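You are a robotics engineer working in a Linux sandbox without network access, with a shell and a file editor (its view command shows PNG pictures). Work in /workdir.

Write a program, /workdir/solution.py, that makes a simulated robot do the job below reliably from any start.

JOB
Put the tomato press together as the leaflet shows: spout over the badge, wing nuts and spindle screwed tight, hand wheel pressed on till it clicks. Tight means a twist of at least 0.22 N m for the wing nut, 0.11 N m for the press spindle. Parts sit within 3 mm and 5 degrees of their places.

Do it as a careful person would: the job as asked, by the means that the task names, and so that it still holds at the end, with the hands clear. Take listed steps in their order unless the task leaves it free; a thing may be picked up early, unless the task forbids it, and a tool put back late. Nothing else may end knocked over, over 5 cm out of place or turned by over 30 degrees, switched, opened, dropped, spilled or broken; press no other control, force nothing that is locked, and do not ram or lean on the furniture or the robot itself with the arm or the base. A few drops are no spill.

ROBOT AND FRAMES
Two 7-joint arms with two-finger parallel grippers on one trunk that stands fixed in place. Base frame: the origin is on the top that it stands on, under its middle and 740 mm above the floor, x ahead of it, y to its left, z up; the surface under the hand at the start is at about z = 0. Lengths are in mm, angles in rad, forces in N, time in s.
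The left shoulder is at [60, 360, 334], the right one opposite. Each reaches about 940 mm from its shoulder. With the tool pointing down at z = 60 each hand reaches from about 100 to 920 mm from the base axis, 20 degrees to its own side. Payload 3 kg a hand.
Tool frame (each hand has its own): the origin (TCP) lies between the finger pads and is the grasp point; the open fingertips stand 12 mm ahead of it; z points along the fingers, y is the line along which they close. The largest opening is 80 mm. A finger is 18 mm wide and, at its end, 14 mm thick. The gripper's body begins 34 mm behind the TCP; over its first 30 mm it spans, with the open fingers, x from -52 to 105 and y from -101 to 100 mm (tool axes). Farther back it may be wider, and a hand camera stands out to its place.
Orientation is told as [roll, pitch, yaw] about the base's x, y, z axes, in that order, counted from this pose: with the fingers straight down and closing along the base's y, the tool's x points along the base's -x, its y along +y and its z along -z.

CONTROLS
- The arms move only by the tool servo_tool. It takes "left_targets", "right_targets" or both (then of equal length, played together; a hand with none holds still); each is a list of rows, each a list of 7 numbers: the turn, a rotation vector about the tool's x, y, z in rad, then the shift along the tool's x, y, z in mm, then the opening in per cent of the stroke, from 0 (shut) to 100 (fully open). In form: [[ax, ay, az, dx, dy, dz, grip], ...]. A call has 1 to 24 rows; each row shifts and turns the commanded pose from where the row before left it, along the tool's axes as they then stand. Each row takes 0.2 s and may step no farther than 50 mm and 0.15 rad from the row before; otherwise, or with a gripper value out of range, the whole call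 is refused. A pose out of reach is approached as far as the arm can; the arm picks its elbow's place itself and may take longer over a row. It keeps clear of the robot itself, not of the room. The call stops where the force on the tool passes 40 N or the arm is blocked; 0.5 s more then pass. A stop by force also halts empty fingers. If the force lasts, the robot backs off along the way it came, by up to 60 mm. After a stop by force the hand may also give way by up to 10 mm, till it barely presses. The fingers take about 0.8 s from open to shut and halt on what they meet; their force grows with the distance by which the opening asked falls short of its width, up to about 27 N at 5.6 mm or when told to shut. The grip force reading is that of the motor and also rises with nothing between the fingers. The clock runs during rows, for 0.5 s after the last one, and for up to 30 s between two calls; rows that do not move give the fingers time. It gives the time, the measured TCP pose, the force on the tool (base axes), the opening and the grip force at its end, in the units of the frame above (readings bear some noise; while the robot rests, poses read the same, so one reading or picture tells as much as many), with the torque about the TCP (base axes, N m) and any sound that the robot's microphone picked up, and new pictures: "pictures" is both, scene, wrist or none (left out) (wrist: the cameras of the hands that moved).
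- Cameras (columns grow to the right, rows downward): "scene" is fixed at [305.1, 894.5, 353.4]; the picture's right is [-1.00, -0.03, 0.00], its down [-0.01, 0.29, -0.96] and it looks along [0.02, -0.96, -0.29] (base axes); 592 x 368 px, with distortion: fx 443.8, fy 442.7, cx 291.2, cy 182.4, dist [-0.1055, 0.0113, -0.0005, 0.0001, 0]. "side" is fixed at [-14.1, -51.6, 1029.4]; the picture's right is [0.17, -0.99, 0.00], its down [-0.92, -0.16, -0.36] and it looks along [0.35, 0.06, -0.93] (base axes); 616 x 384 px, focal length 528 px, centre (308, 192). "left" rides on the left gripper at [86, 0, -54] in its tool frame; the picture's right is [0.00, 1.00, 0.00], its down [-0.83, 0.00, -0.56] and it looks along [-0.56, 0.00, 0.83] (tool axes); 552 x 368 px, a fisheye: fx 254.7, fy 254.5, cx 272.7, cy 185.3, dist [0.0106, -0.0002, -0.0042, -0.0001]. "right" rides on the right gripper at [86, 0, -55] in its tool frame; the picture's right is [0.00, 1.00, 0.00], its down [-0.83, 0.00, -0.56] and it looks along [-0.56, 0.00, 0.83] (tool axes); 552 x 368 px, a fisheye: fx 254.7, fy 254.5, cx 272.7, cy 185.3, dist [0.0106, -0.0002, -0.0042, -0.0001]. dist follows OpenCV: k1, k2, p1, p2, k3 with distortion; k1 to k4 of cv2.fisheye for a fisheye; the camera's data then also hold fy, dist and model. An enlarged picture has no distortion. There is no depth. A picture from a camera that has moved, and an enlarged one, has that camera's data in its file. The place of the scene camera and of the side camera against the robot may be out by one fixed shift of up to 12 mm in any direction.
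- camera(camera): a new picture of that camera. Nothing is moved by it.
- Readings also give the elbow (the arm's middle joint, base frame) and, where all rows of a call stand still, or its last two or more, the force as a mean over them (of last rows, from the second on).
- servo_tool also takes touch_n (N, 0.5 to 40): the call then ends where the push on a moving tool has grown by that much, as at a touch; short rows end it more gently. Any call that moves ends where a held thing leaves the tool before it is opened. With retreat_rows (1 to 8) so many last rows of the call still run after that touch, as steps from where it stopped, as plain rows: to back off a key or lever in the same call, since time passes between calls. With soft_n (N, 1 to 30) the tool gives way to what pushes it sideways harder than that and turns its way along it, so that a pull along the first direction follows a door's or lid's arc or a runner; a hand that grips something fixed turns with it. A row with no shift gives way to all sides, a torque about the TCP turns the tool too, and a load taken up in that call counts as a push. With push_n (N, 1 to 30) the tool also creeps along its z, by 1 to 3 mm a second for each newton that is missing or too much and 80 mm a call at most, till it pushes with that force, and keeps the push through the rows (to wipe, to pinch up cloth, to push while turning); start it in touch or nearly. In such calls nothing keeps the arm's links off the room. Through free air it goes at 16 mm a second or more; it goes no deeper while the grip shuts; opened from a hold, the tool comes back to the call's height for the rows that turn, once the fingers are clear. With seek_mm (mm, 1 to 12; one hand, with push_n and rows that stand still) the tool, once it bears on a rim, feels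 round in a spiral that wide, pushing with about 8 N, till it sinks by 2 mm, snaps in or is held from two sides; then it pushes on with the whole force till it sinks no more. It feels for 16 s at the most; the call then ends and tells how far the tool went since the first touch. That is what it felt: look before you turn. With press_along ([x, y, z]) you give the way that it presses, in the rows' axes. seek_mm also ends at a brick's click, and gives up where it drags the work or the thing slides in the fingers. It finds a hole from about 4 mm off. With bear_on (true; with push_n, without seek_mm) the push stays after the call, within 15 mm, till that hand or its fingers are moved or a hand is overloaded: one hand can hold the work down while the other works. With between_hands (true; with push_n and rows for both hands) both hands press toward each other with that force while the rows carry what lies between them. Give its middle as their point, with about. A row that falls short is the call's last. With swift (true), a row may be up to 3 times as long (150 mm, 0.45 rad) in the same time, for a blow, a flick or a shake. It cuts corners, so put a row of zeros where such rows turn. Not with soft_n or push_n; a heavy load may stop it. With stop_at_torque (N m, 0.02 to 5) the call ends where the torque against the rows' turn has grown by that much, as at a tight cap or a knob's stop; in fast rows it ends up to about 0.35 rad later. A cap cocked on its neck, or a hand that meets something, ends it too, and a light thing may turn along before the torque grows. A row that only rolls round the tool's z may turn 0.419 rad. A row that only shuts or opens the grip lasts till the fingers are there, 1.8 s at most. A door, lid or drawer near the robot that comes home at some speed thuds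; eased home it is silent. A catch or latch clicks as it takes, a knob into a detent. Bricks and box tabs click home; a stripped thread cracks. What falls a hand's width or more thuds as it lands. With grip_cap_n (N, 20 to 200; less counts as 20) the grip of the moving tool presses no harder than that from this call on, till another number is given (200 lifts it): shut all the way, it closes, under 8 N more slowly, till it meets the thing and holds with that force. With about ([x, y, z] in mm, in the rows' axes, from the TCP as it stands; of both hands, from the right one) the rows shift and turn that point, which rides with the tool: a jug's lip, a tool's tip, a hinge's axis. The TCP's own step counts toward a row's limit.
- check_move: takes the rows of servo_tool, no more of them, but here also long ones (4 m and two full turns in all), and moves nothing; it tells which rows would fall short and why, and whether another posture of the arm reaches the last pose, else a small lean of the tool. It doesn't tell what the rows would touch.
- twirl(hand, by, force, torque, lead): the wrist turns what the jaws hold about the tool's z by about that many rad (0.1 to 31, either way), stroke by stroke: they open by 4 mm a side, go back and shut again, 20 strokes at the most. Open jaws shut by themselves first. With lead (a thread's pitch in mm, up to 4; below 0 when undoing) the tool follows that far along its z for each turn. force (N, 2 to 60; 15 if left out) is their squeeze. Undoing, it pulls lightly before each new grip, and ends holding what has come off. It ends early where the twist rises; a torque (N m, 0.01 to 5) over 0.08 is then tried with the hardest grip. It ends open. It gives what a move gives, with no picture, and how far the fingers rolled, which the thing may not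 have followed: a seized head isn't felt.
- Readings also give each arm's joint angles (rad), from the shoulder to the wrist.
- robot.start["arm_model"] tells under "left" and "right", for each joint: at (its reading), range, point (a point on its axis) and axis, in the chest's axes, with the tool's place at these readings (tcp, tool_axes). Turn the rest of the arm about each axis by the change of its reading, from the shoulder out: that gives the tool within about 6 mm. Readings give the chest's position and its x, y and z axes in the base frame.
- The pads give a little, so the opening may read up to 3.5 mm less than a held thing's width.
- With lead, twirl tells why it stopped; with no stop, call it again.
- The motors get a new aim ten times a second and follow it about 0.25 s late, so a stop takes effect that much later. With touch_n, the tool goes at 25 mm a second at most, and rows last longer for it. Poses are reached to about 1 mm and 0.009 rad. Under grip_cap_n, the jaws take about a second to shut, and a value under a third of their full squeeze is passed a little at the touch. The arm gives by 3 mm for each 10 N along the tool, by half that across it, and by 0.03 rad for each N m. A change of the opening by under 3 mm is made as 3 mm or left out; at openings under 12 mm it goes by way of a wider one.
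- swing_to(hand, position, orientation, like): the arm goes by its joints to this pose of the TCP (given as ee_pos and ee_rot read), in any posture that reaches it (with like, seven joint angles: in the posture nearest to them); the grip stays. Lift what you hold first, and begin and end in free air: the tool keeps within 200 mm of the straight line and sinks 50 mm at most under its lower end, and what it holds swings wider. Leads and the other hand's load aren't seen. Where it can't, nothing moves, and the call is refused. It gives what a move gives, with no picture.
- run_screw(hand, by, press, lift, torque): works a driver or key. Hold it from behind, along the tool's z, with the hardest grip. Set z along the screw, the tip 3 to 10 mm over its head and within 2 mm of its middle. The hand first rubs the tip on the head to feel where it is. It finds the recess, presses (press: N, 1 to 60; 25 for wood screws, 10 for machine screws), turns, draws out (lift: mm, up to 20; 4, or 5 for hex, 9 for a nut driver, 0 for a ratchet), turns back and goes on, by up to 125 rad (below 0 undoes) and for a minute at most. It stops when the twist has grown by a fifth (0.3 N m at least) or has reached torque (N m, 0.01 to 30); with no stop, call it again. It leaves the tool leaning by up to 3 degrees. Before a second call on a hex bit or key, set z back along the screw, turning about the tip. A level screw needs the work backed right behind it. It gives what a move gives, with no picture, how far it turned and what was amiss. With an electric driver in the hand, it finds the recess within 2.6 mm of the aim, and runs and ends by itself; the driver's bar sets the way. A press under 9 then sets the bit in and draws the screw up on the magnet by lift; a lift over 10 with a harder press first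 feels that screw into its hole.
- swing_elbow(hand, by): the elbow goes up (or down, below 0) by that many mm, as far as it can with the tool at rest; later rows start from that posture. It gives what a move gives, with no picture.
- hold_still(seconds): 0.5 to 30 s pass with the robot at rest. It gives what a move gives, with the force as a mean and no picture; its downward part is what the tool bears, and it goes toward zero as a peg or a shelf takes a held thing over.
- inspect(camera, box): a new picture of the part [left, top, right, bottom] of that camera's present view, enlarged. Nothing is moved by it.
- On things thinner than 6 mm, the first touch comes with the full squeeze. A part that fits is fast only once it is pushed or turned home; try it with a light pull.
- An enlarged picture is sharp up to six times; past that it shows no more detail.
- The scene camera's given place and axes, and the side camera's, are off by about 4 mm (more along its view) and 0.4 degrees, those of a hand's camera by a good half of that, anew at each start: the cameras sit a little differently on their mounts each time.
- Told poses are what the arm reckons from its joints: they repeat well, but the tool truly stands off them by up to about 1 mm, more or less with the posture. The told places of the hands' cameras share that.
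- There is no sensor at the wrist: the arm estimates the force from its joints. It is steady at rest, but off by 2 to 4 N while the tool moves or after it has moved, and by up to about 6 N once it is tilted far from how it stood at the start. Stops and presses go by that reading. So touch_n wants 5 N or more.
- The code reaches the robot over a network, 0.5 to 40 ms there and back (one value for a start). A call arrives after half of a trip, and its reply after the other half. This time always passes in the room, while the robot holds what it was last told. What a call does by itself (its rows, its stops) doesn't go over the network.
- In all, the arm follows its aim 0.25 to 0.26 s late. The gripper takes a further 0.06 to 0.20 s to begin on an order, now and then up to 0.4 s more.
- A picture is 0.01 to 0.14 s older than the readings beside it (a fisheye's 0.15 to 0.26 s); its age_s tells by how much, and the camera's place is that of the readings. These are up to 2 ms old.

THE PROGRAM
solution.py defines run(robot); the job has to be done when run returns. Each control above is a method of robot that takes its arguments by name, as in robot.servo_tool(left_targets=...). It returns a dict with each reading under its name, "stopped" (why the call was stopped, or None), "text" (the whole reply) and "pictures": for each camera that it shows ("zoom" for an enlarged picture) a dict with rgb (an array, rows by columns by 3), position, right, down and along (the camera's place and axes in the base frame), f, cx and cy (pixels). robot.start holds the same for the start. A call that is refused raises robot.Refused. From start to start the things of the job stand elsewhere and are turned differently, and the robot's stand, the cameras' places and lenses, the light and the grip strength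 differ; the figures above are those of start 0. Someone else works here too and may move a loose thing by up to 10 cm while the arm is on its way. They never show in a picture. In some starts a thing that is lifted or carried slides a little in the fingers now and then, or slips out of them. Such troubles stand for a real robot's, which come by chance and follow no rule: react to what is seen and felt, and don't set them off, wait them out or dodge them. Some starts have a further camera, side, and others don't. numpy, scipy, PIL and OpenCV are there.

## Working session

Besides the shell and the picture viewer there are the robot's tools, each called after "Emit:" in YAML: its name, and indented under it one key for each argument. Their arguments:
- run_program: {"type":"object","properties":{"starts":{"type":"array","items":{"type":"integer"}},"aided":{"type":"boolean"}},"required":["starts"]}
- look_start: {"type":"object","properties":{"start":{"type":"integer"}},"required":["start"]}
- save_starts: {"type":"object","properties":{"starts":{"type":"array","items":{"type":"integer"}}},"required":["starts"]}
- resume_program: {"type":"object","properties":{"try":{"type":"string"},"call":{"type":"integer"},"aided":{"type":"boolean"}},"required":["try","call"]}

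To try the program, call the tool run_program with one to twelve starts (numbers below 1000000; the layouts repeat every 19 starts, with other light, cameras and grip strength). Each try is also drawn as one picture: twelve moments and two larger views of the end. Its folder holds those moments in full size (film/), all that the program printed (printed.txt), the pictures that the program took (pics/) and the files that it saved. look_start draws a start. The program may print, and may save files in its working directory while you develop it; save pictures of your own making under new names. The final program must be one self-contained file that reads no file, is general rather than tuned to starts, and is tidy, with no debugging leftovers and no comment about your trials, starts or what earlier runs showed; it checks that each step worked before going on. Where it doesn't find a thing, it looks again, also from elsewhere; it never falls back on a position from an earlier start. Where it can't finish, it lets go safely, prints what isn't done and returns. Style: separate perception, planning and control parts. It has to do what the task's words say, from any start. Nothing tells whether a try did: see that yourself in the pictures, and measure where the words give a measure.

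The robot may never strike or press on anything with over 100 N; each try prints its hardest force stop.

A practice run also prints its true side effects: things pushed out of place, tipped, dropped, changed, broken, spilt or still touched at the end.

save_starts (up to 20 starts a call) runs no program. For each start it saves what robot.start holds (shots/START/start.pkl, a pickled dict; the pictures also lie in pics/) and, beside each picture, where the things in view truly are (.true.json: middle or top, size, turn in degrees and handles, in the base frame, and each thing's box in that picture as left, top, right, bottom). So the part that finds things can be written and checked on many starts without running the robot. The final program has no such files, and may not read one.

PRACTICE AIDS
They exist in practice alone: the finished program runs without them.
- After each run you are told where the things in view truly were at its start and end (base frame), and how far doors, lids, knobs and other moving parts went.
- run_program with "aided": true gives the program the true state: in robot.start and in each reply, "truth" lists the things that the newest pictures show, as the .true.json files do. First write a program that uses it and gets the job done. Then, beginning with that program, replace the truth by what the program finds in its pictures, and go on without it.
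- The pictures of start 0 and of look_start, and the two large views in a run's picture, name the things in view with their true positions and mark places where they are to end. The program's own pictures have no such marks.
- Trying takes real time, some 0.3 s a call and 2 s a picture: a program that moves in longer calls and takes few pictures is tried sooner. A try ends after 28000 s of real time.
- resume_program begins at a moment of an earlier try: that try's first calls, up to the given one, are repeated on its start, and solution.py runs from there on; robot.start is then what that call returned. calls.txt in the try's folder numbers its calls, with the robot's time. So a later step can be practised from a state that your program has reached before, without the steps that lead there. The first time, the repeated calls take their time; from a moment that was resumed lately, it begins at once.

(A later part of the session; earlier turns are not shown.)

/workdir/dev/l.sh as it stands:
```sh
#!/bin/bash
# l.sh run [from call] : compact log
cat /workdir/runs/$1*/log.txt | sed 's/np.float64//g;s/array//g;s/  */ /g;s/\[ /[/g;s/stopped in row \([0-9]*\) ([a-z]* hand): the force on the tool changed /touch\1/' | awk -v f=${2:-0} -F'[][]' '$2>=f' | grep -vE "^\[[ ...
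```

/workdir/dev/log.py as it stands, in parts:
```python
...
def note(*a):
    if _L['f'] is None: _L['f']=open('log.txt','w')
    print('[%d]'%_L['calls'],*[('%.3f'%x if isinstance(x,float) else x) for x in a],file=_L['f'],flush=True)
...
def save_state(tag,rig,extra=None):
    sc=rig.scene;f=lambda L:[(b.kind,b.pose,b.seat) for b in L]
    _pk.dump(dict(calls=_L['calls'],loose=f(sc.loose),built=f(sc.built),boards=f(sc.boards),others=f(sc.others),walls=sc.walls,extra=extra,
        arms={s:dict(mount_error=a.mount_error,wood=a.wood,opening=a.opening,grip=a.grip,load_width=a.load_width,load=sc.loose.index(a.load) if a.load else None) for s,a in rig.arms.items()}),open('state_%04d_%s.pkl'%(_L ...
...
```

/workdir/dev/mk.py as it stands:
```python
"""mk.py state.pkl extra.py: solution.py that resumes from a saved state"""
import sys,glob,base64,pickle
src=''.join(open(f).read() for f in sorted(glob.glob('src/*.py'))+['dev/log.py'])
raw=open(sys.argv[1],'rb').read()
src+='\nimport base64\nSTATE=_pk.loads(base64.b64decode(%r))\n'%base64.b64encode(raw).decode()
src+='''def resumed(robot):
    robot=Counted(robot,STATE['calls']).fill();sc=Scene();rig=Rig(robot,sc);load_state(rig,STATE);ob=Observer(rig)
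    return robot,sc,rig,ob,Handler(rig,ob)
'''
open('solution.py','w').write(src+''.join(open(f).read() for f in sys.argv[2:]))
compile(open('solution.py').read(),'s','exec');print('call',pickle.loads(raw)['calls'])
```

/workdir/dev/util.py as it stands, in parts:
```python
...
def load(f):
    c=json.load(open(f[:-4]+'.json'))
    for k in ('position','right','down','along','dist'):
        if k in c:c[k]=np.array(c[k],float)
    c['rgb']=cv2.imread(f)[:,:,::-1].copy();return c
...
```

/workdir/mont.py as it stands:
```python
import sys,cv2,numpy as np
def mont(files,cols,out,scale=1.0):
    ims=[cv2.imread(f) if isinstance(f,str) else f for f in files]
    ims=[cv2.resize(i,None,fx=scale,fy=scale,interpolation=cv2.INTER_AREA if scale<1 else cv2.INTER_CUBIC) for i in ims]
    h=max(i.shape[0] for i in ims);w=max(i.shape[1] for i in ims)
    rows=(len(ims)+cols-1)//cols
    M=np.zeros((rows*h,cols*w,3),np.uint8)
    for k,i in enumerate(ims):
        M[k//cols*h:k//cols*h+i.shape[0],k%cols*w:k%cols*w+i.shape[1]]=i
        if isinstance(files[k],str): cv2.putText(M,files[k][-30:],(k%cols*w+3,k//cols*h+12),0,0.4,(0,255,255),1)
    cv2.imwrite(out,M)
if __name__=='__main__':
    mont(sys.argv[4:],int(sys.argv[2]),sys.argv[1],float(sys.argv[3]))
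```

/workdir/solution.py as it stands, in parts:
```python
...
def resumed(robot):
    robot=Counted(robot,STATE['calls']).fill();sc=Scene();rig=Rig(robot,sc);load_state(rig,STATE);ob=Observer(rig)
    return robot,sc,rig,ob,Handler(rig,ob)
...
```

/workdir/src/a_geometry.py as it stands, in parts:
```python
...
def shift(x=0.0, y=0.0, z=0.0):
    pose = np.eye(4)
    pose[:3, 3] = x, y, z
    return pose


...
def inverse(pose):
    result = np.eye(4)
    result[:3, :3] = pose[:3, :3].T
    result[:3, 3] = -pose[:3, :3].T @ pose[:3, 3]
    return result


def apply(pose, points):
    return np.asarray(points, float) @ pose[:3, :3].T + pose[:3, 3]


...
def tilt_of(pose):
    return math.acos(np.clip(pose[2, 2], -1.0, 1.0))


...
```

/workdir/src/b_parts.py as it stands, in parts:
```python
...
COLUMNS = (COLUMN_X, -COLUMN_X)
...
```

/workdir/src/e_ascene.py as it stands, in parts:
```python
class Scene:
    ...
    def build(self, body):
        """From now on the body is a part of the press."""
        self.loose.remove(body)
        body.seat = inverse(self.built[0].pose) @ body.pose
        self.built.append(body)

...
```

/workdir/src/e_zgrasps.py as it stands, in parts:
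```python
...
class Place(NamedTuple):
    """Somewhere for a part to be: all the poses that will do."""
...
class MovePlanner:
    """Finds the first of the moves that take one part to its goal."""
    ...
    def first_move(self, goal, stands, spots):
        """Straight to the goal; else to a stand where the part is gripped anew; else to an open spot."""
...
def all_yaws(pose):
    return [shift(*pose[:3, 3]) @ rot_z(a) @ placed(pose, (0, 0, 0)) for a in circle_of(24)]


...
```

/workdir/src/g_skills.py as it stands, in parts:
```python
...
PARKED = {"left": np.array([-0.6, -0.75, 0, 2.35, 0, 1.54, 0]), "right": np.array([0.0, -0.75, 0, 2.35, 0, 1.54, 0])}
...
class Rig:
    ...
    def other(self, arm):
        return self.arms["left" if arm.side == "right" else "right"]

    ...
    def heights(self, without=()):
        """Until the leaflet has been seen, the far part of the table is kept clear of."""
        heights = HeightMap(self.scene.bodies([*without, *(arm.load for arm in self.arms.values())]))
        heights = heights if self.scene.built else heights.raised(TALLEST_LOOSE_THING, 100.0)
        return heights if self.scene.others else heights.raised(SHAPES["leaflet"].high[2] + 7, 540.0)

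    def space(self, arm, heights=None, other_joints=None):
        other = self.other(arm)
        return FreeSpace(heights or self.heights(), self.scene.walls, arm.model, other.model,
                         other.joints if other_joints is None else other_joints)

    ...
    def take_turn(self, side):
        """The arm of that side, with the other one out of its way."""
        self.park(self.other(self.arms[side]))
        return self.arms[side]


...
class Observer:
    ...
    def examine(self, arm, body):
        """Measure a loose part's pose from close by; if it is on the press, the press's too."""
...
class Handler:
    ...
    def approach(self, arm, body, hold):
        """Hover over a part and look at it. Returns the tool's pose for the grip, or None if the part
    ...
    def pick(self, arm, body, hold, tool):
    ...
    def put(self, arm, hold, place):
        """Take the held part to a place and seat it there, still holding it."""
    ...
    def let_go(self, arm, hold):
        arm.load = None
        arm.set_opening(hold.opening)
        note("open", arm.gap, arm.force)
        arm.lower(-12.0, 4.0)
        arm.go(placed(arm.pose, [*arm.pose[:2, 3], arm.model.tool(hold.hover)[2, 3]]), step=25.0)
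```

```bash
cd /workdir && dev/l.sh 026 540 | cut -c1-150; grep -n "stopped" runs/026_start23/moves.txt | sed 's/  */ /g'
```

```text
[548] examine washer [269.56 -144.74 16.86] 0.000 moved [-0.62 0.75 -0.64] 0.836
[552] settle 3 [0.16 0.36 0.36] 0.007
[553] down False [-0.56 -0.76 -0.06] [0.00 -0.50 -0.30]
[554] TRUTH washer 269.000 -145.000 18.000 0 2
[554] shut 20.800 [-0.46 -0.76 0.04] [-0.10 -0.60 -0.10]
[555] TRUTH washer 269.000 -145.000 29.000 0 2
[556] TRUTH washer 270.000 -144.000 63.000 0 2
[557] TRUTH washer 269.000 -144.000 63.000 0 2
[558] grip washer 20.800 [-0.13 0.56 -0.22] [-0.02 -0.02 -0.01] 0.807
[559] TRUTH washer 269.000 -144.000 193.000 0 2
[560] TRUTH washer 280.000 -88.000 196.000 0 1
[561] TRUTH washer 290.000 -26.000 194.000 0 2
[562] TRUTH washer 371.000 -25.000 194.000 0 2
[563] TRUTH washer 370.000 -25.000 194.000 0 2
[565] TRUTH washer 291.000 -26.000 194.000 0 2
[567] press [297.39 57.00 0.78] -1.649 moved [0.59 0.71 0.47] 0.568
[567] support base [297.64 57.77 0.12] moved [0.24 0.77 -0.66] 0.767
[569] grip washer 20.800 [-0.00 -0.42 0.15] [-0.01 0.00 0.00] 0.841
[570] TRUTH washer 290.000 -25.000 164.000 0 1
[572] TRUTH washer 291.000 -25.000 164.000 0 1
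[573] TRUTH washer 290.000 -24.000 163.000 0 1
[575] TRUTH washer 290.000 -25.000 163.000 0 1
[575] settle 4 [-0.00 -0.55 0.02] 0.006
[576] TRUTH washer 290.000 -25.000 154.000 0 1
[577] TRUTH washer 290.000 -25.000 152.000 0 1
[578] TRUTH washer 290.000 -25.000 149.000 0 1
[578] inserted [0.02 -0.52 2.88] [2.00 -0.50 1.20] [0.12 0.14 0.05]
[579] TRUTH washer 291.000 -24.000 145.000 0 0
[579] open 33.700 [1.20 -0.30 3.70]
[580] TRUTH washer 291.000 -25.000 146.000 0 0
[587] press [298.32 57.76 0.35] -1.659 moved [0.68 -0.00 0.23] 0.624
[587] examine washer [290.71 -23.71 144.63] 0.001 moved [0.24 0.20 -1.00] 0.881
[587] off [-0.16 -0.41 -1.23] 1.938
[587] ===== washer left -0.262 1.910 True 34.000 34.000 5
[599] examine washer [269.60 -94.71 16.93] 0.000 moved [-0.66 1.08 -0.57] 0.827
[604] settle 4 [-0.35 0.41 -0.04] 0.004
[605] down False [0.75 0.09 -1.56] [1.10 2.10 0.00]
[606] shut 20.500 [0.75 0.19 -1.56] [0.90 2.10 0.00]
[607] TRUTH washer 270.000 -95.000 30.000 0 0
[608] TRUTH washer 269.000 -94.000 123.000 0 0
[610] grip washer 20.100 [-0.03 0.91 -0.11] [0.00 0.00 -0.02] 0.845
[611] TRUTH washer 270.000 -95.000 194.000 0 0
[612] TRUTH washer 305.000 140.000 198.000 0 0
[613] TRUTH washer 236.000 180.000 198.000 0 0
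[616] TRUTH washer 305.000 140.000 197.000 0 0
[618] press [297.15 57.43 0.11] -1.658 moved [-1.17 -0.33 -0.24] 0.814
[618] support base [296.61 57.45 -0.19] moved [-0.54 0.01 -0.30] 0.798
[620] grip washer 20.100 [0.08 -0.08 0.27] [-0.00 0.00 0.00] 0.828
[621] TRUTH washer 303.000 140.000 163.000 0 1
[622] TRUTH washer 304.000 140.000 163.000 0 1
[624] TRUTH washer 304.000 139.000 163.000 0 1
[625] settle 4 [-0.22 -0.08 -0.07] 0.003
[626] TRUTH washer 304.000 139.000 153.000 0 1
[627] TRUTH washer 304.000 139.000 152.000 0 1
[627] touch 1.475 [0.30 0.30 2.40]
[627] inserted [0.12 -0.42 6.47] [0.30 0.30 2.40] [-0.10 -0.12 0.05]
[628] TRUTH washer 305.000 139.000 146.000 0 0
[628] TRUTH washer 290.000 -25.000 146.000 0 0
[628] open 34.000 [0.30 0.60 2.10]
[636] press [296.97 57.59 -0.12] -1.654 moved [0.36 0.14 0.07] 0.830
[636] examine washer [303.69 139.33 144.82] 0.002 moved [-0.16 0.19 -0.49] 0.857
[636] off [-0.00 -0.13 -0.56] -2.365
64:627 servo l 3 [306.20 137.70 158.10] [ 0.01 -0.26 2.34] [ 0.48 -0.19 0.27 2.75 0.06 0.83 -3.25] [0.30 0.30 2.40] 20.8 {'touch_n': 7.0} stopped in row 3 (left hand): the force on the tool changed by as much 
```

```bash
cd /workdir && grep -v "s servo_tool$\|s inspect$\|s hold_still$\|s swing_to$\|s camera$" runs/026_start23/calls.txt | head; awk '$1>=599 && $1<=630' runs/026_start23/moves.txt | sed 's/  */ /g' | cut -c1-220; ls runs/026_start23 | grep -v "^[sd][0-9]"
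```

```text
599 servo l 3 [272.00 -97.20 129.20] [-0.01 -0.27 2.10] [ 0.72 0.34 0.41 2.18 -0.15 0.92 -2.95] [ 3.10 2.50 -0.10] 33.7 
600 servo l 4 [271.20 -97.30 46.60] [ 0.00 -0.26 2.10] [ 0.75 0.53 0.37 2.17 -0.25 0.76 -2.88] [0.40 1.50 0.90] 33.7 
601 servo l 1 [271.20 -97.10 46.80] [ 0.00 -0.26 2.10] [ 0.75 0.53 0.37 2.17 -0.25 0.75 -2.88] [0.40 1.60 0.70] 33.7 
602 servo l 1 [270.10 -96.10 46.90] [ 0.00 -0.26 2.10] [ 0.75 0.53 0.37 2.17 -0.25 0.75 -2.88] [1.10 1.30 0.00] 33.7 
603 servo l 1 [270.00 -96.00 46.80] [ 0.00 -0.26 2.10] [ 0.75 0.53 0.37 2.17 -0.25 0.75 -2.88] [1.10 1.20 0.00] 33.7 
604 servo l 1 [271.00 -96.90 46.70] [ 0.00 -0.26 2.10] [ 0.75 0.53 0.37 2.17 -0.25 0.76 -2.88] [ 1.20 1.90 -0.30] 33.7 
605 servo l 10 [271.40 -96.40 23.10] [ 0.00 -0.26 2.10] [ 0.78 0.58 0.33 2.15 -0.26 0.71 -2.88] [1.10 2.10 0.00] 33.7 {'touch_n': 9.0} 
606 servo l 6 [271.40 -96.30 23.10] [ 0.00 -0.26 2.10] [ 0.78 0.58 0.33 2.15 -0.26 0.71 -2.88] [0.90 2.10 0.00] 20.5 
607 servo l 4 [270.60 -96.60 35.80] [ 0.00 -0.26 2.10] [ 0.77 0.55 0.35 2.16 -0.25 0.73 -2.88] [ 0.80 2.30 -0.40] 20.1 
608 servo l 5 [270.70 -95.70 129.10] [ 0.00 -0.26 2.10] [ 0.70 0.34 0.44 2.19 -0.15 0.91 -2.94] [ 2.20 0.10 -0.10] 20.1 
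611 servo l 2 [271.70 -96.30 199.30] [ 0.00 -0.26 2.10] [ 0.66 0.20 0.48 2.16 -0.08 1.06 -3.00] [0.50 1.20 0.20] 20.1 
612 swing l 0 [306.80 138.30 203.50] [ 0.00 -0.26 2.35] [ 0.46 -0.31 0.28 2.72 0.09 0.99 -3.26] [ 0.70 -1.20 0.10] 20.1 
613 servo l 4 [237.90 178.30 203.60] [ 0.00 -0.26 2.35] [ 0.56 -0.60 0.27 2.94 0.17 1.05 -3.27] [2.10 0.70 1.10] 20.1 
616 servo l 3 [306.90 138.30 203.00] [-0.00 -0.26 2.35] [ 0.48 -0.31 0.26 2.72 0.07 0.98 -3.25] [ 0.60 0.10 -0.40] 20.1 
621 servo l 2 [305.20 138.20 169.40] [ 0.01 -0.26 2.34] [ 0.48 -0.23 0.27 2.75 0.07 0.87 -3.26] [ 0.80 -0.50 0.00] 20.8 
622 servo l 1 [306.30 138.40 168.70] [ 0.01 -0.26 2.34] [ 0.48 -0.22 0.27 2.75 0.06 0.87 -3.26] [0.60 0.10 0.30] 20.8 
623 servo l 1 [306.30 138.40 168.80] [ 0.01 -0.26 2.34] [ 0.48 -0.22 0.27 2.75 0.06 0.87 -3.26] [0.50 0.00 0.30] 20.8 
624 servo l 1 [306.20 137.30 168.70] [ 0.01 -0.26 2.34] [ 0.48 -0.22 0.27 2.75 0.07 0.87 -3.25] [1.20 0.90 0.70] 20.8 
625 servo l 1 [306.30 138.20 168.70] [ 0.01 -0.26 2.34] [ 0.48 -0.22 0.27 2.75 0.06 0.87 -3.26] [1.20 0.00 1.20] 20.8 
626 servo l 11 [306.10 137.50 158.90] [ 0.01 -0.26 2.34] [ 0.48 -0.19 0.27 2.75 0.06 0.83 -3.25] [3.80 0.10 2.50] 20.8 {'touch_n': 7.0} 
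627 servo l 3 [306.20 137.70 158.10] [ 0.01 -0.26 2.34] [ 0.48 -0.19 0.27 2.75 0.06 0.83 -3.25] [0.30 0.30 2.40] 20.8 {'touch_n': 7.0} stopped in row 3 (left hand): the force on the tool changed by as much 
628 servo l 1 [305.40 138.90 158.10] [ 0.01 -0.26 2.34] [ 0.48 -0.19 0.27 2.76 0.06 0.83 -3.25] [0.30 0.60 2.10] 34.0 
629 servo l 4 [305.40 137.90 170.00] [ 0.01 -0.26 2.34] [ 0.49 -0.23 0.26 2.75 0.07 0.87 -3.26] [ 0.90 0.30 -0.70] 34.0 
630 servo l 2 [305.50 139.10 203.80] [ 0.01 -0.26 2.34] [ 0.50 -0.32 0.25 2.73 0.08 0.99 -3.27] [0.70 1.30 1.00] 34.0 
calls.txt
film
film.png
log.txt
moves.txt
pics
printed.txt
solution.py
state_0535_washer.pkl
state_0587_washer.pkl
state_0636_end.pkl
```

```bash
cd /workdir && grep -h "stopped" runs/024_start23/moves.txt runs/025_start23/moves.txt | sed 's/  */ /g' | cut -d' ' -f1,22- | cut -c1-200; python3 mont.py v/a.jpg 2 1 runs/026_start23/s*_636.jpg
```

```text
92 0.70] 9.2 {'touch_n': 7.0} stopped in row 8 (left hand): the force on the tool changed by as much 
135 22.4 {'touch_n': 7.0} stopped in row 7 (left hand): the force on the tool changed by as much 
195 1.40] 23.1 {'touch_n': 7.0} stopped in row 7 (left hand): the force on the tool changed by as much 
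246 2.40] 3.6 {'touch_n': 7.0} stopped in row 8 (left hand): the force on the tool changed by as much 
296 1.10] 23.8 {'touch_n': 7.0} stopped in row 5 (right hand): the force on the tool changed by as muc 
498 -2.90] 32.0 {'touch_n': 7.0} stopped in row 4 (right hand): the force on the tool changed by as muc 
568 20.8 {'touch_n': 7.0} stopped in row 6 (left hand): the force on the tool changed by as much 
583 20.8 {'touch_n': 7.0} stopped in row 11 (left hand): the force on the tool changed by as muc 
594 20.8 {'touch_n': 7.0} stopped in row 11 (left hand): the force on the tool changed by as muc 
```

View /workdir/runs/026_start23/film.png

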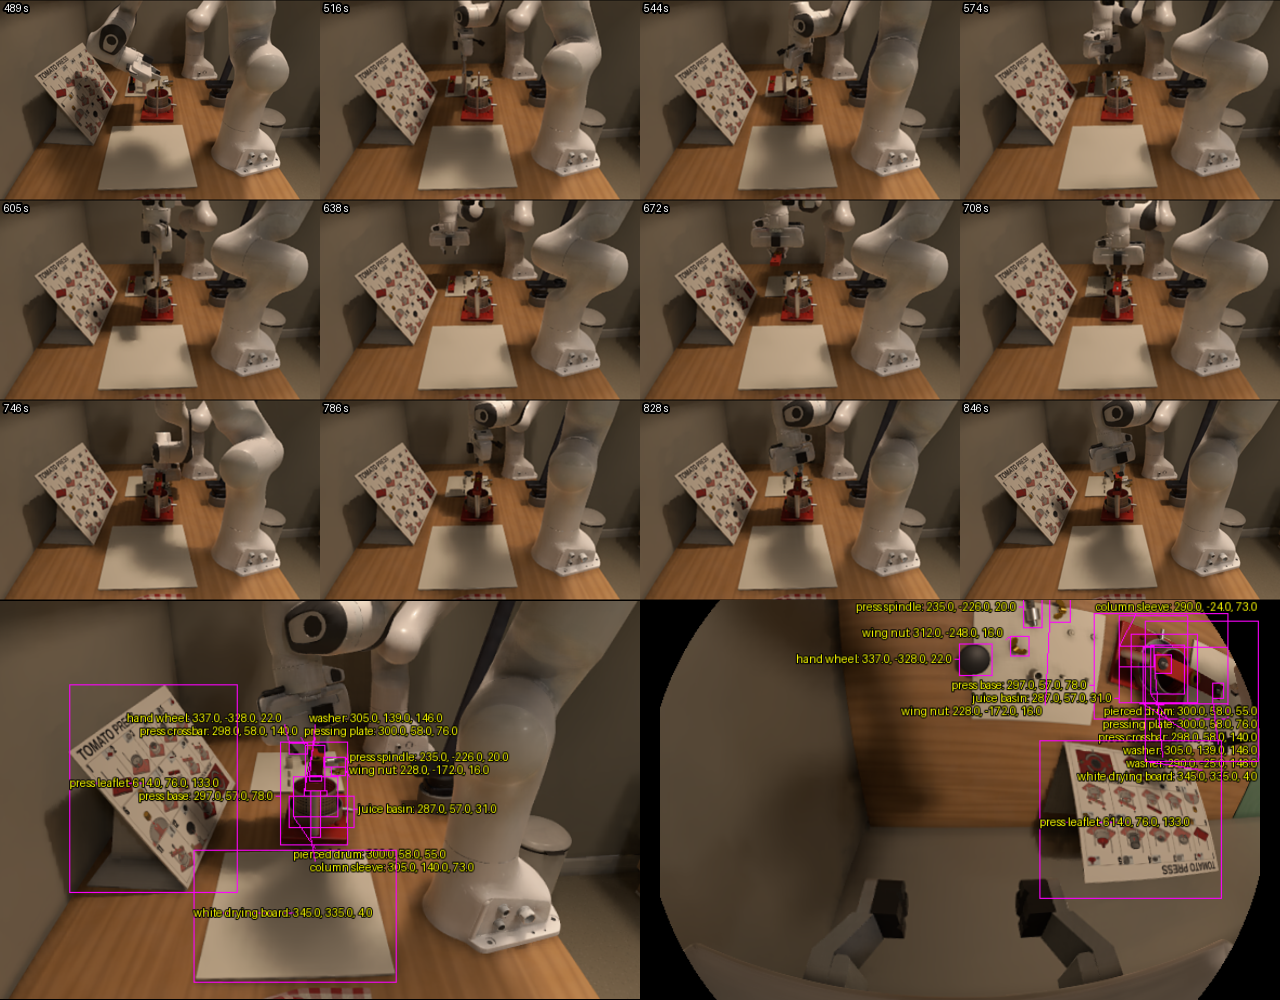

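```bash
cd /workdir && cat > dev/z3.py <<'E'
def run(robot):
    robot,sc,rig,ob,hd=resumed(robot)
    for x in COLUMNS:
        body=[b for b in sc.loose if b.kind=='nut'][0];base=sc.built[0]
        for rep in range(3):
            H=rig.heights([body]);sp={s:rig.space(a,H,PARKED[rig.other(a).side]) for s,a in rig.arms.items()}
            goal=Place(all_yaws(shift(*apply(base.pose,(x,0,153)))),3,support=base)
            m=MovePlanner(body,sp).first_move(goal,[],[])
            note('=====',m.side,m.pick.grasp.lean,m.pick.grasp.width,m.cost,m.pick.opening,m.put.opening,m.put.rise,m.pick.tool[2,:3],m.put.tool[2,:3])
            arm=rig.take_turn(m.side)
            tool=hd.approach(arm,body,m.pick)
            if tool is not None: break
        hd.pick(arm,body,m.pick,tool)
        hd.put(arm,m.put,m.place)
        save_state('nutheld',rig,extra=m.put._asdict()|dict(grasp=tuple(m.put.grasp)))
        hd.let_go(arm,m.put);ob.examine(arm,body)
        note('off',(inverse(base.pose)@body.pose)[:3,3],tilt_of(body.pose))
        sc.build(body)
        save_state('nutrests',rig)
E
python3 dev/mk.py runs/026_start23/state_0636_end.pkl dev/z3.py; tail -1 runs/026_start23/calls.txt
```

```text
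call 636
636 845.5 s inspect
```

Emit:
resume_program:
  try: "026_start23"
  call: 636
  aided: true

```text
start 23: the program crashed; ended at 863 s after 12 calls; force stops 0; side effects: none; picture: runs/027_start23/film.png
truly, at the start (base frame, mm): press base middle [297.0, 57.0, 78.0], turned -95.0 degrees; juice basin middle [401.0, 410.0, 21.0], turned -90.0 degrees; draining disc middle [257.0, 415.0, 19.0], turned -90.0 degrees; pierced drum middle [415.0, 255.0, 41.0], turned -90.0 degrees; pressing plate middle [270.0, 260.0, 40.0], turned -90.0 degrees; thrust button middle [205.0, -130.0, 12.0], turned 98.0 degrees; press crossbar middle [430.0, -200.0, 20.0], turned -90.0 degrees; column sleeve middle [360.0, -100.0, 63.0], turned -90.0 degrees; washer middle [270.0, -95.0, 18.0], turned -90.0 degrees; column sleeve middle [360.0, -155.0, 63.0], turned -90.0 degrees; washer middle [270.0, -145.0, 18.0], turned -90.0 degrees; wing nut middle [226.0, -172.0, 16.0], turned 0.0 degrees; wing nut middle [310.0, -250.0, 16.0], turned -136.0 degrees; press spindle middle [232.0, -210.0, 20.0], turned -165.0 degrees; hand wheel middle [337.0, -328.0, 22.0], turned -112.0 degrees; press leaflet middle [614.0, 76.0, 133.0], turned -95.0 degrees
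truly, at the end (base frame, mm): press base middle [297.0, 57.0, 78.0], turned -95.0 degrees; juice basin middle [287.0, 57.0, 31.0], turned -95.0 degrees; pierced drum middle [300.0, 58.0, 55.0], turned -93.0 degrees; pressing plate middle [300.0, 58.0, 76.0], turned -138.0 degrees; thrust button middle [300.0, 58.0, 107.0], turned 123.0 degrees; press crossbar middle [298.0, 58.0, 140.0], turned -95.0 degrees; column sleeve middle [305.0, 140.0, 73.0], turned 155.0 degrees; washer middle [270.0, -94.0, 18.0], turned -74.0 degrees; column sleeve middle [290.0, -24.0, 73.0], turned 36.0 degrees; washer middle [291.0, -25.0, 146.0], turned -164.0 degrees; wing nut middle [228.0, -172.0, 16.0], turned 0.0 degrees; wing nut middle [312.0, -248.0, 16.0], turned -136.0 degrees; press spindle middle [235.0, -226.0, 20.0], turned -79.0 degrees; hand wheel middle [337.0, -328.0, 22.0], turned -112.0 degrees; white peg board middle [340.0, -200.0, 21.0], turned -90.0 degrees; press leaflet middle [614.0, 76.0, 133.0], turned -95.0 degrees
Traceback (most recent call last):
  File "solution.py", line 2236, in run
    note('=====',m.side,m.pick.grasp.lean,m.pick.grasp.width,m.cost,m.pick.opening,m.put.opening,m.put.rise,m.pick.tool[2,:3],m.put.tool[2,:3])
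                 ^^^^^^
AttributeError: 'NoneType' object has no attribute 'side'
```

```bash
cd /workdir && dev/l.sh 027 | grep -v "TRUTH [^w]\|TRUTH w[ah]" | cut -c1-170
```

```text
[638] ===== left 1.309 41.500 3.914 53.500 53.500 0.000 [-0.24 0.05 -0.97] [0.97 0.00 -0.26]
[639] TRUTH wing nut 228.000 -172.000 16.000 0.000 90
[639] TRUTH wing nut 312.000 -248.000 16.000 -136.000 90
[648] examine nut [311.70 -247.93 15.12] 1.572 moved [1.68 2.56 -1.08] 0.766
[648] replan [3.69 4.76 -1.09] 0.337
```

```bash
cd /workdir && python3 - <<'E'
import json,glob
for n in range(19):
    seen={}
    for f in glob.glob(f'shots/{n}/pics/*.true.json'):
        J=json.load(open(f));J=J if isinstance(J,list) else J['things']
        for t in J: seen[(t['name'],tuple(t['centre']))]=t
    out=[]
    for t in sorted(seen.values(),key=lambda t:t['name']):
        k=t['name'].split()[-1]
        if k in('nut','spindle') or t['tilt']>3: out.append('%s(%d,%d,%d)y%d t%d'%(k[:5],*t['centre'],t['yaw'],t['tilt']))
    print(n,*out)
E
cat dev/p1.py dev/p2.py dev/truth.py
```

```text
0 spind(319,-171,20)y-158 t90 nut(210,-335,8)y-170 t90 nut(228,-295,16)y-136 t90
1 spind(330,-247,20)y38 t90 nut(232,-165,16)y-88 t90 nut(311,-84,16)y92 t90
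2 wheel(368,-396,18)y77 t42 drum(447,152,40)y-9 t9 spind(438,-383,20)y-176 t88 nut(346,-298,16)y167 t90 nut(217,-311,10)y79 t80
3 spind(245,-205,20)y-86 t90 nut(318,-167,16)y73 t90 nut(446,-300,16)y46 t90
4 spind(232,-210,20)y-165 t90 butto(205,-130,12)y98 t90 nut(226,-172,16)y0 t90 nut(310,-250,16)y-136 t90
5 cross(471,-257,18)y-80 t11 spind(310,-127,20)y-148 t90 nut(213,-117,8)y57 t90 nut(252,-251,16)y118 t90
6 wheel(369,-445,17)y86 t22 spind(232,-301,20)y-18 t90 nut(437,-434,9)y164 t81 nut(231,-347,16)y35 t90
7 spind(246,-246,20)y-41 t90 nut(315,-149,16)y-75 t90 nut(418,-138,16)y116 t90
8 wheel(359,-345,17)y-108 t21 spind(311,-114,20)y152 t90 nut(270,-200,18)y0 t0 nut(208,-200,8)y-8 t90
9 wheel(339,-450,18)y28 t42 spind(416,-429,20)y-151 t90 nut(244,-314,16)y-79 t90 nut(288,-359,16)y-87 t90
10 spind(233,-136,20)y111 t90 butto(207,-205,12)y-114 t84 nut(295,-144,16)y144 t90 nut(282,-270,16)y-44 t90
11 wheel(296,-300,18)y-46 t42 spind(277,-191,20)y-129 t90 nut(176,-133,16)y101 t90 nut(221,-163,16)y120 t90
12 spind(391,-85,20)y122 t90 nut(279,-220,16)y140 t90 nut(178,-130,16)y-78 t90
13 cross(418,-212,18)y-90 t25 spind(367,-432,12)y82 t90 nut(185,-251,16)y23 t90 nut(238,-236,16)y54 t90
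14 spind(223,-177,20)y-172 t90 nut(455,-57,7)y160 t121 nut(209,-248,8)y-158 t90
15 spind(315,-210,20)y81 t90 butto(229,-344,12)y-7 t90 nut(243,-205,16)y-98 t90 nut(269,-271,16)y45 t90
16 cross(469,-298,18)y92 t19 spind(293,-192,20)y-64 t90 butto(211,-139,11)y-69 t27 nut(236,-215,16)y110 t90 nut(223,-59,8)y173 t132
17 spind(369,-147,20)y136 t90 nut(293,-163,16)y172 t90 nut(352,-15,9)y-3 t82
18 spind(269,-264,20)y8 t90 nut(321,-154,16)y-108 t90 nut(217,-248,9)y72 t81
exec(open('/workdir/dev/vis.py').read());exec(open('/workdir/dev/truth.py').read())
def note(*a): pass
def found_scene(n):
    B,walls=pickle.load(open(f'/workdir/dev/found{n}.pkl','rb'));sc=Scene();sc.walls=walls
    for k,p in B:
        b=Body(k,p);(sc.built if k=='base' else sc.others if k=='leaflet' else sc.boards if 'board' in k else sc.loose).append(b)
    for b in sc.boards+sc.built: b.pose[2,3]=0
    for b in sc.loose: sc.set_down(b)
    return sc
def plan_all(n,only=None):
    S=pickle.load(open(f'shots/{n%19}/start.pkl','rb'));sc=found_scene(n)
    K={s:Kinematics(s,S) for s in SIDES};out=[];T0=time.time()
    for fit in LEAFLET_STEPS:
        body=[b for b in sc.loose if b.kind==fit.kind][0]
        txt=fit.kind+'(%d):'%np.degrees(tilt_of(body.pose))
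        goal=goal_of(fit,sc.part(fit.mate))
        for rep in range(4):
            if only and fit.kind not in only: body.pose=goal.poses[0];break
            t=time.time()
            H=HeightMap(sc.bodies([body]));sp={s:FreeSpace(H,sc.walls,K[s],K[o],PARKED[o]) for s,o in zip(SIDES,SIDES[::-1])}
            m=MovePlanner(body,sp).first_move(goal,stands_for(body,sc,H),spots_for(body,sc,H))
            if m is None: txt+=' NONE(%.0fs)'%(time.time()-t);body.pose=goal.poses[0];break
            txt+=' %s%d/%.1f'%(m.side[0],np.degrees(m.pick.grasp.lean),m.cost)+('' if m.place is goal else '>%s(%d)'%(m.place.support.kind[:3],m.put.part[2,3]))+('(%.0fs)'%(time.time()-t) if time.time()-t>8 else '')
            body.pose=m.put.part
            if m.place is goal: break
        if not only or fit.kind in only: out.append(txt)
        sc.build(body)
    print(n,'%.0fs'%(time.time()-T0),' | '.join(out),flush=True)
if __name__=='__main__':
    for n in map(int,sys.argv[1:]): plan_all(n)
exec(open('/workdir/dev/p1.py').read().split("if __name__")[0])
kind=sys.argv[1]
for n in map(int,sys.argv[2:]):
    S=pickle.load(open(f'shots/{n%19}/start.pkl','rb'));sc=found_scene(n)
    K={s:Kinematics(s,S) for s in SIDES}
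    for fit in LEAFLET_STEPS:
        body=[b for b in sc.loose if b.kind==fit.kind][0];goal=goal_of(fit,sc.part(fit.mate))
        if fit.kind==kind:
            H=HeightMap(sc.bodies([body]));sp={s:FreeSpace(H,sc.walls,K[s],K[o],PARKED[o]) for s,o in zip(SIDES,SIDES[::-1])}
            P=MovePlanner(body,sp);st=P._place_at(body.pose);stands=stands_for(body,sc,H)
            print(n,body.middle.round(1),'z-row',body.pose[2,:3].round(2),'low %.1f'%body.surface(3.)[:,2].min(),'ground',sc.ground(body.middle[None]),'stands',[(s.support.kind[:3],int(s.poses[0][2,3])) for s in stands])
            for i,g in enumerate(P.grasps):
                f=P._fitting_holds(st,i)
                if f: print('   ',i,int(np.degrees(g.lean)),g.width,len(f),[s[0] for s in SIDES if P._best_hold(s,st,i)],[(len(P._fitting_holds(e,i)),''.join(s[0] for s in SIDES if P._best_hold(s,e,i))) for e in [goal]+stands[:3]])
        body.pose=goal.poses[0];sc.build(body)
NAMES={'press base':'base','juice basin':'basin','draining disc':'disc','pierced drum':'drum','pressing plate':'plate','thrust button':'button','press crossbar':'crossbar','column sleeve':'sleeve','washer':'washer','wing nut':'nut','press spindle':'spindle','hand wheel':'wheel','press leaflet':'leaflet'}
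def truth_scene(things):
    sc=Scene()
    for t in things:
        k=NAMES.get(t['name'])
        if not k: continue
        yaw=math.radians(t['yaw']+(90 if k=='leaflet' else 0))
        b=Body(k,shift(*t['centre'])@rot_z(yaw)@rot_x(math.radians(t['tilt']))@shift(*-SHAPES[k].middle))
        (sc.built if k=='base' else sc.others if k=='leaflet' else sc.loose).append(b)
    s=sorted((b.middle for b in sc.loose if b.kind=='sleeve'),key=lambda p:-p[1])
    w=sorted((b.middle for b in sc.loose if b.kind=='washer'),key=lambda p:-p[1])
    d=s[0]+s[1]-w[0]-w[1];a=math.atan2(d[1],d[0])-math.atan2(-15,180)
    peg=shift(s[0][0],s[0][1],0)@rot_z(a)@shift(-20,-100)
    c=np.round(peg[:2,3]/10)*10
    sc.boards=[Body('peg board',peg),Body('drying board',shift(c[0]+3,c[1]+542))]
    sc.walls=(740+c[0]-340,-635+c[1]+250)
    return sc
```

```bash
cd /workdir && sed -i 's/for x in COLUMNS:/for x in COLUMNS[:1]:/; s/if b.kind==.nut.\]\[0\]/if b.kind=="nut"][1]/' dev/z3.py && python3 dev/mk.py runs/026_start23/state_0636_end.pkl dev/z3.py
```

```text
call 636
```

Emit:
resume_program:
  try: "026_start23"
  call: 636
  aided: true

```text
start 23: the program crashed; ended at 862 s after 12 calls; force stops 0; side effects: none; picture: runs/028_start23/film.png
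truly, at the start (base frame, mm): press base middle [297.0, 57.0, 78.0], turned -95.0 degrees; juice basin middle [401.0, 410.0, 21.0], turned -90.0 degrees; draining disc middle [257.0, 415.0, 19.0], turned -90.0 degrees; pierced drum middle [415.0, 255.0, 41.0], turned -90.0 degrees; pressing plate middle [270.0, 260.0, 40.0], turned -90.0 degrees; thrust button middle [205.0, -130.0, 12.0], turned 98.0 degrees; press crossbar middle [430.0, -200.0, 20.0], turned -90.0 degrees; column sleeve middle [360.0, -100.0, 63.0], turned -90.0 degrees; washer middle [270.0, -95.0, 18.0], turned -90.0 degrees; column sleeve middle [360.0, -155.0, 63.0], turned -90.0 degrees; washer middle [270.0, -145.0, 18.0], turned -90.0 degrees; wing nut middle [226.0, -172.0, 16.0], turned 0.0 degrees; wing nut middle [310.0, -250.0, 16.0], turned -136.0 degrees; press spindle middle [232.0, -210.0, 20.0], turned -165.0 degrees; hand wheel middle [337.0, -328.0, 22.0], turned -112.0 degrees; press leaflet middle [614.0, 76.0, 133.0], turned -95.0 degrees
truly, at the end (base frame, mm): press base middle [297.0, 57.0, 78.0], turned -95.0 degrees; juice basin middle [287.0, 57.0, 31.0], turned -95.0 degrees; pierced drum middle [300.0, 58.0, 55.0], turned -93.0 degrees; pressing plate middle [300.0, 58.0, 76.0], turned -138.0 degrees; thrust button middle [300.0, 58.0, 107.0], turned 123.0 degrees; press crossbar middle [298.0, 58.0, 140.0], turned -95.0 degrees; column sleeve middle [305.0, 140.0, 73.0], turned 155.0 degrees; washer middle [270.0, -94.0, 18.0], turned -74.0 degrees; column sleeve middle [290.0, -24.0, 73.0], turned 36.0 degrees; washer middle [291.0, -25.0, 146.0], turned -164.0 degrees; wing nut middle [228.0, -172.0, 16.0], turned 0.0 degrees; wing nut middle [312.0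, -248.0, 16.0], turned -136.0 degrees; press spindle middle [235.0, -226.0, 20.0], turned -79.0 degrees; hand wheel middle [337.0, -328.0, 22.0], turned -112.0 degrees; white peg board middle [340.0, -200.0, 21.0], turned -90.0 degrees
Traceback (most recent call last):
  File "solution.py", line 2236, in run
    note('=====',m.side,m.pick.grasp.lean,m.pick.grasp.width,m.cost,m.pick.opening,m.put.opening,m.put.rise,m.pick.tool[2,:3],m.put.tool[2,:3])
                 ^^^^^^
AttributeError: 'NoneType' object has no attribute 'side'
```

```bash
cd /workdir && dev/l.sh 028 | grep -v "TRUTH [^w]\|TRUTH w[ah]" | cut -c1-170
```

```text
[638] ===== left -1.309 41.500 2.837 53.500 53.500 0.000 [0.17 0.00 -0.99] [-0.97 0.00 -0.26]
[639] TRUTH wing nut 228.000 -172.000 16.000 0.000 90
[639] TRUTH wing nut 312.000 -248.000 16.000 -136.000 90
[648] examine nut [228.60 -172.02 14.43] 1.558 moved [2.27 0.71 -2.40] 0.820
[648] replan [3.92 0.23 -2.15] 0.301
```

```bash
cd /workdir && python3 mont.py v/a.jpg 2 1 runs/027_start23/s*_648.jpg runs/028_start23/s*_648.jpg; python3 - <<'E'
import pickle,glob,numpy as np
np.set_printoptions(precision=3,suppress=True)
for f in glob.glob('runs/02[78]*/d*nut.pkl'): print(pickle.load(open(f,'rb'))[1][0][1])
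E
```

```text
[[   0.959    0.283   -0.009  228.685]
 [  -0.012    0.01    -1.    -161.624]
 [  -0.283    0.959    0.013   14.289]
 [   0.       0.       0.       1.   ]]
[[  -0.692    0.2     -0.693  318.916]
 [  -0.666    0.194    0.72  -255.42 ]
 [   0.279    0.96    -0.001   15.131]
 [   0.       0.       0.       1.   ]]
```

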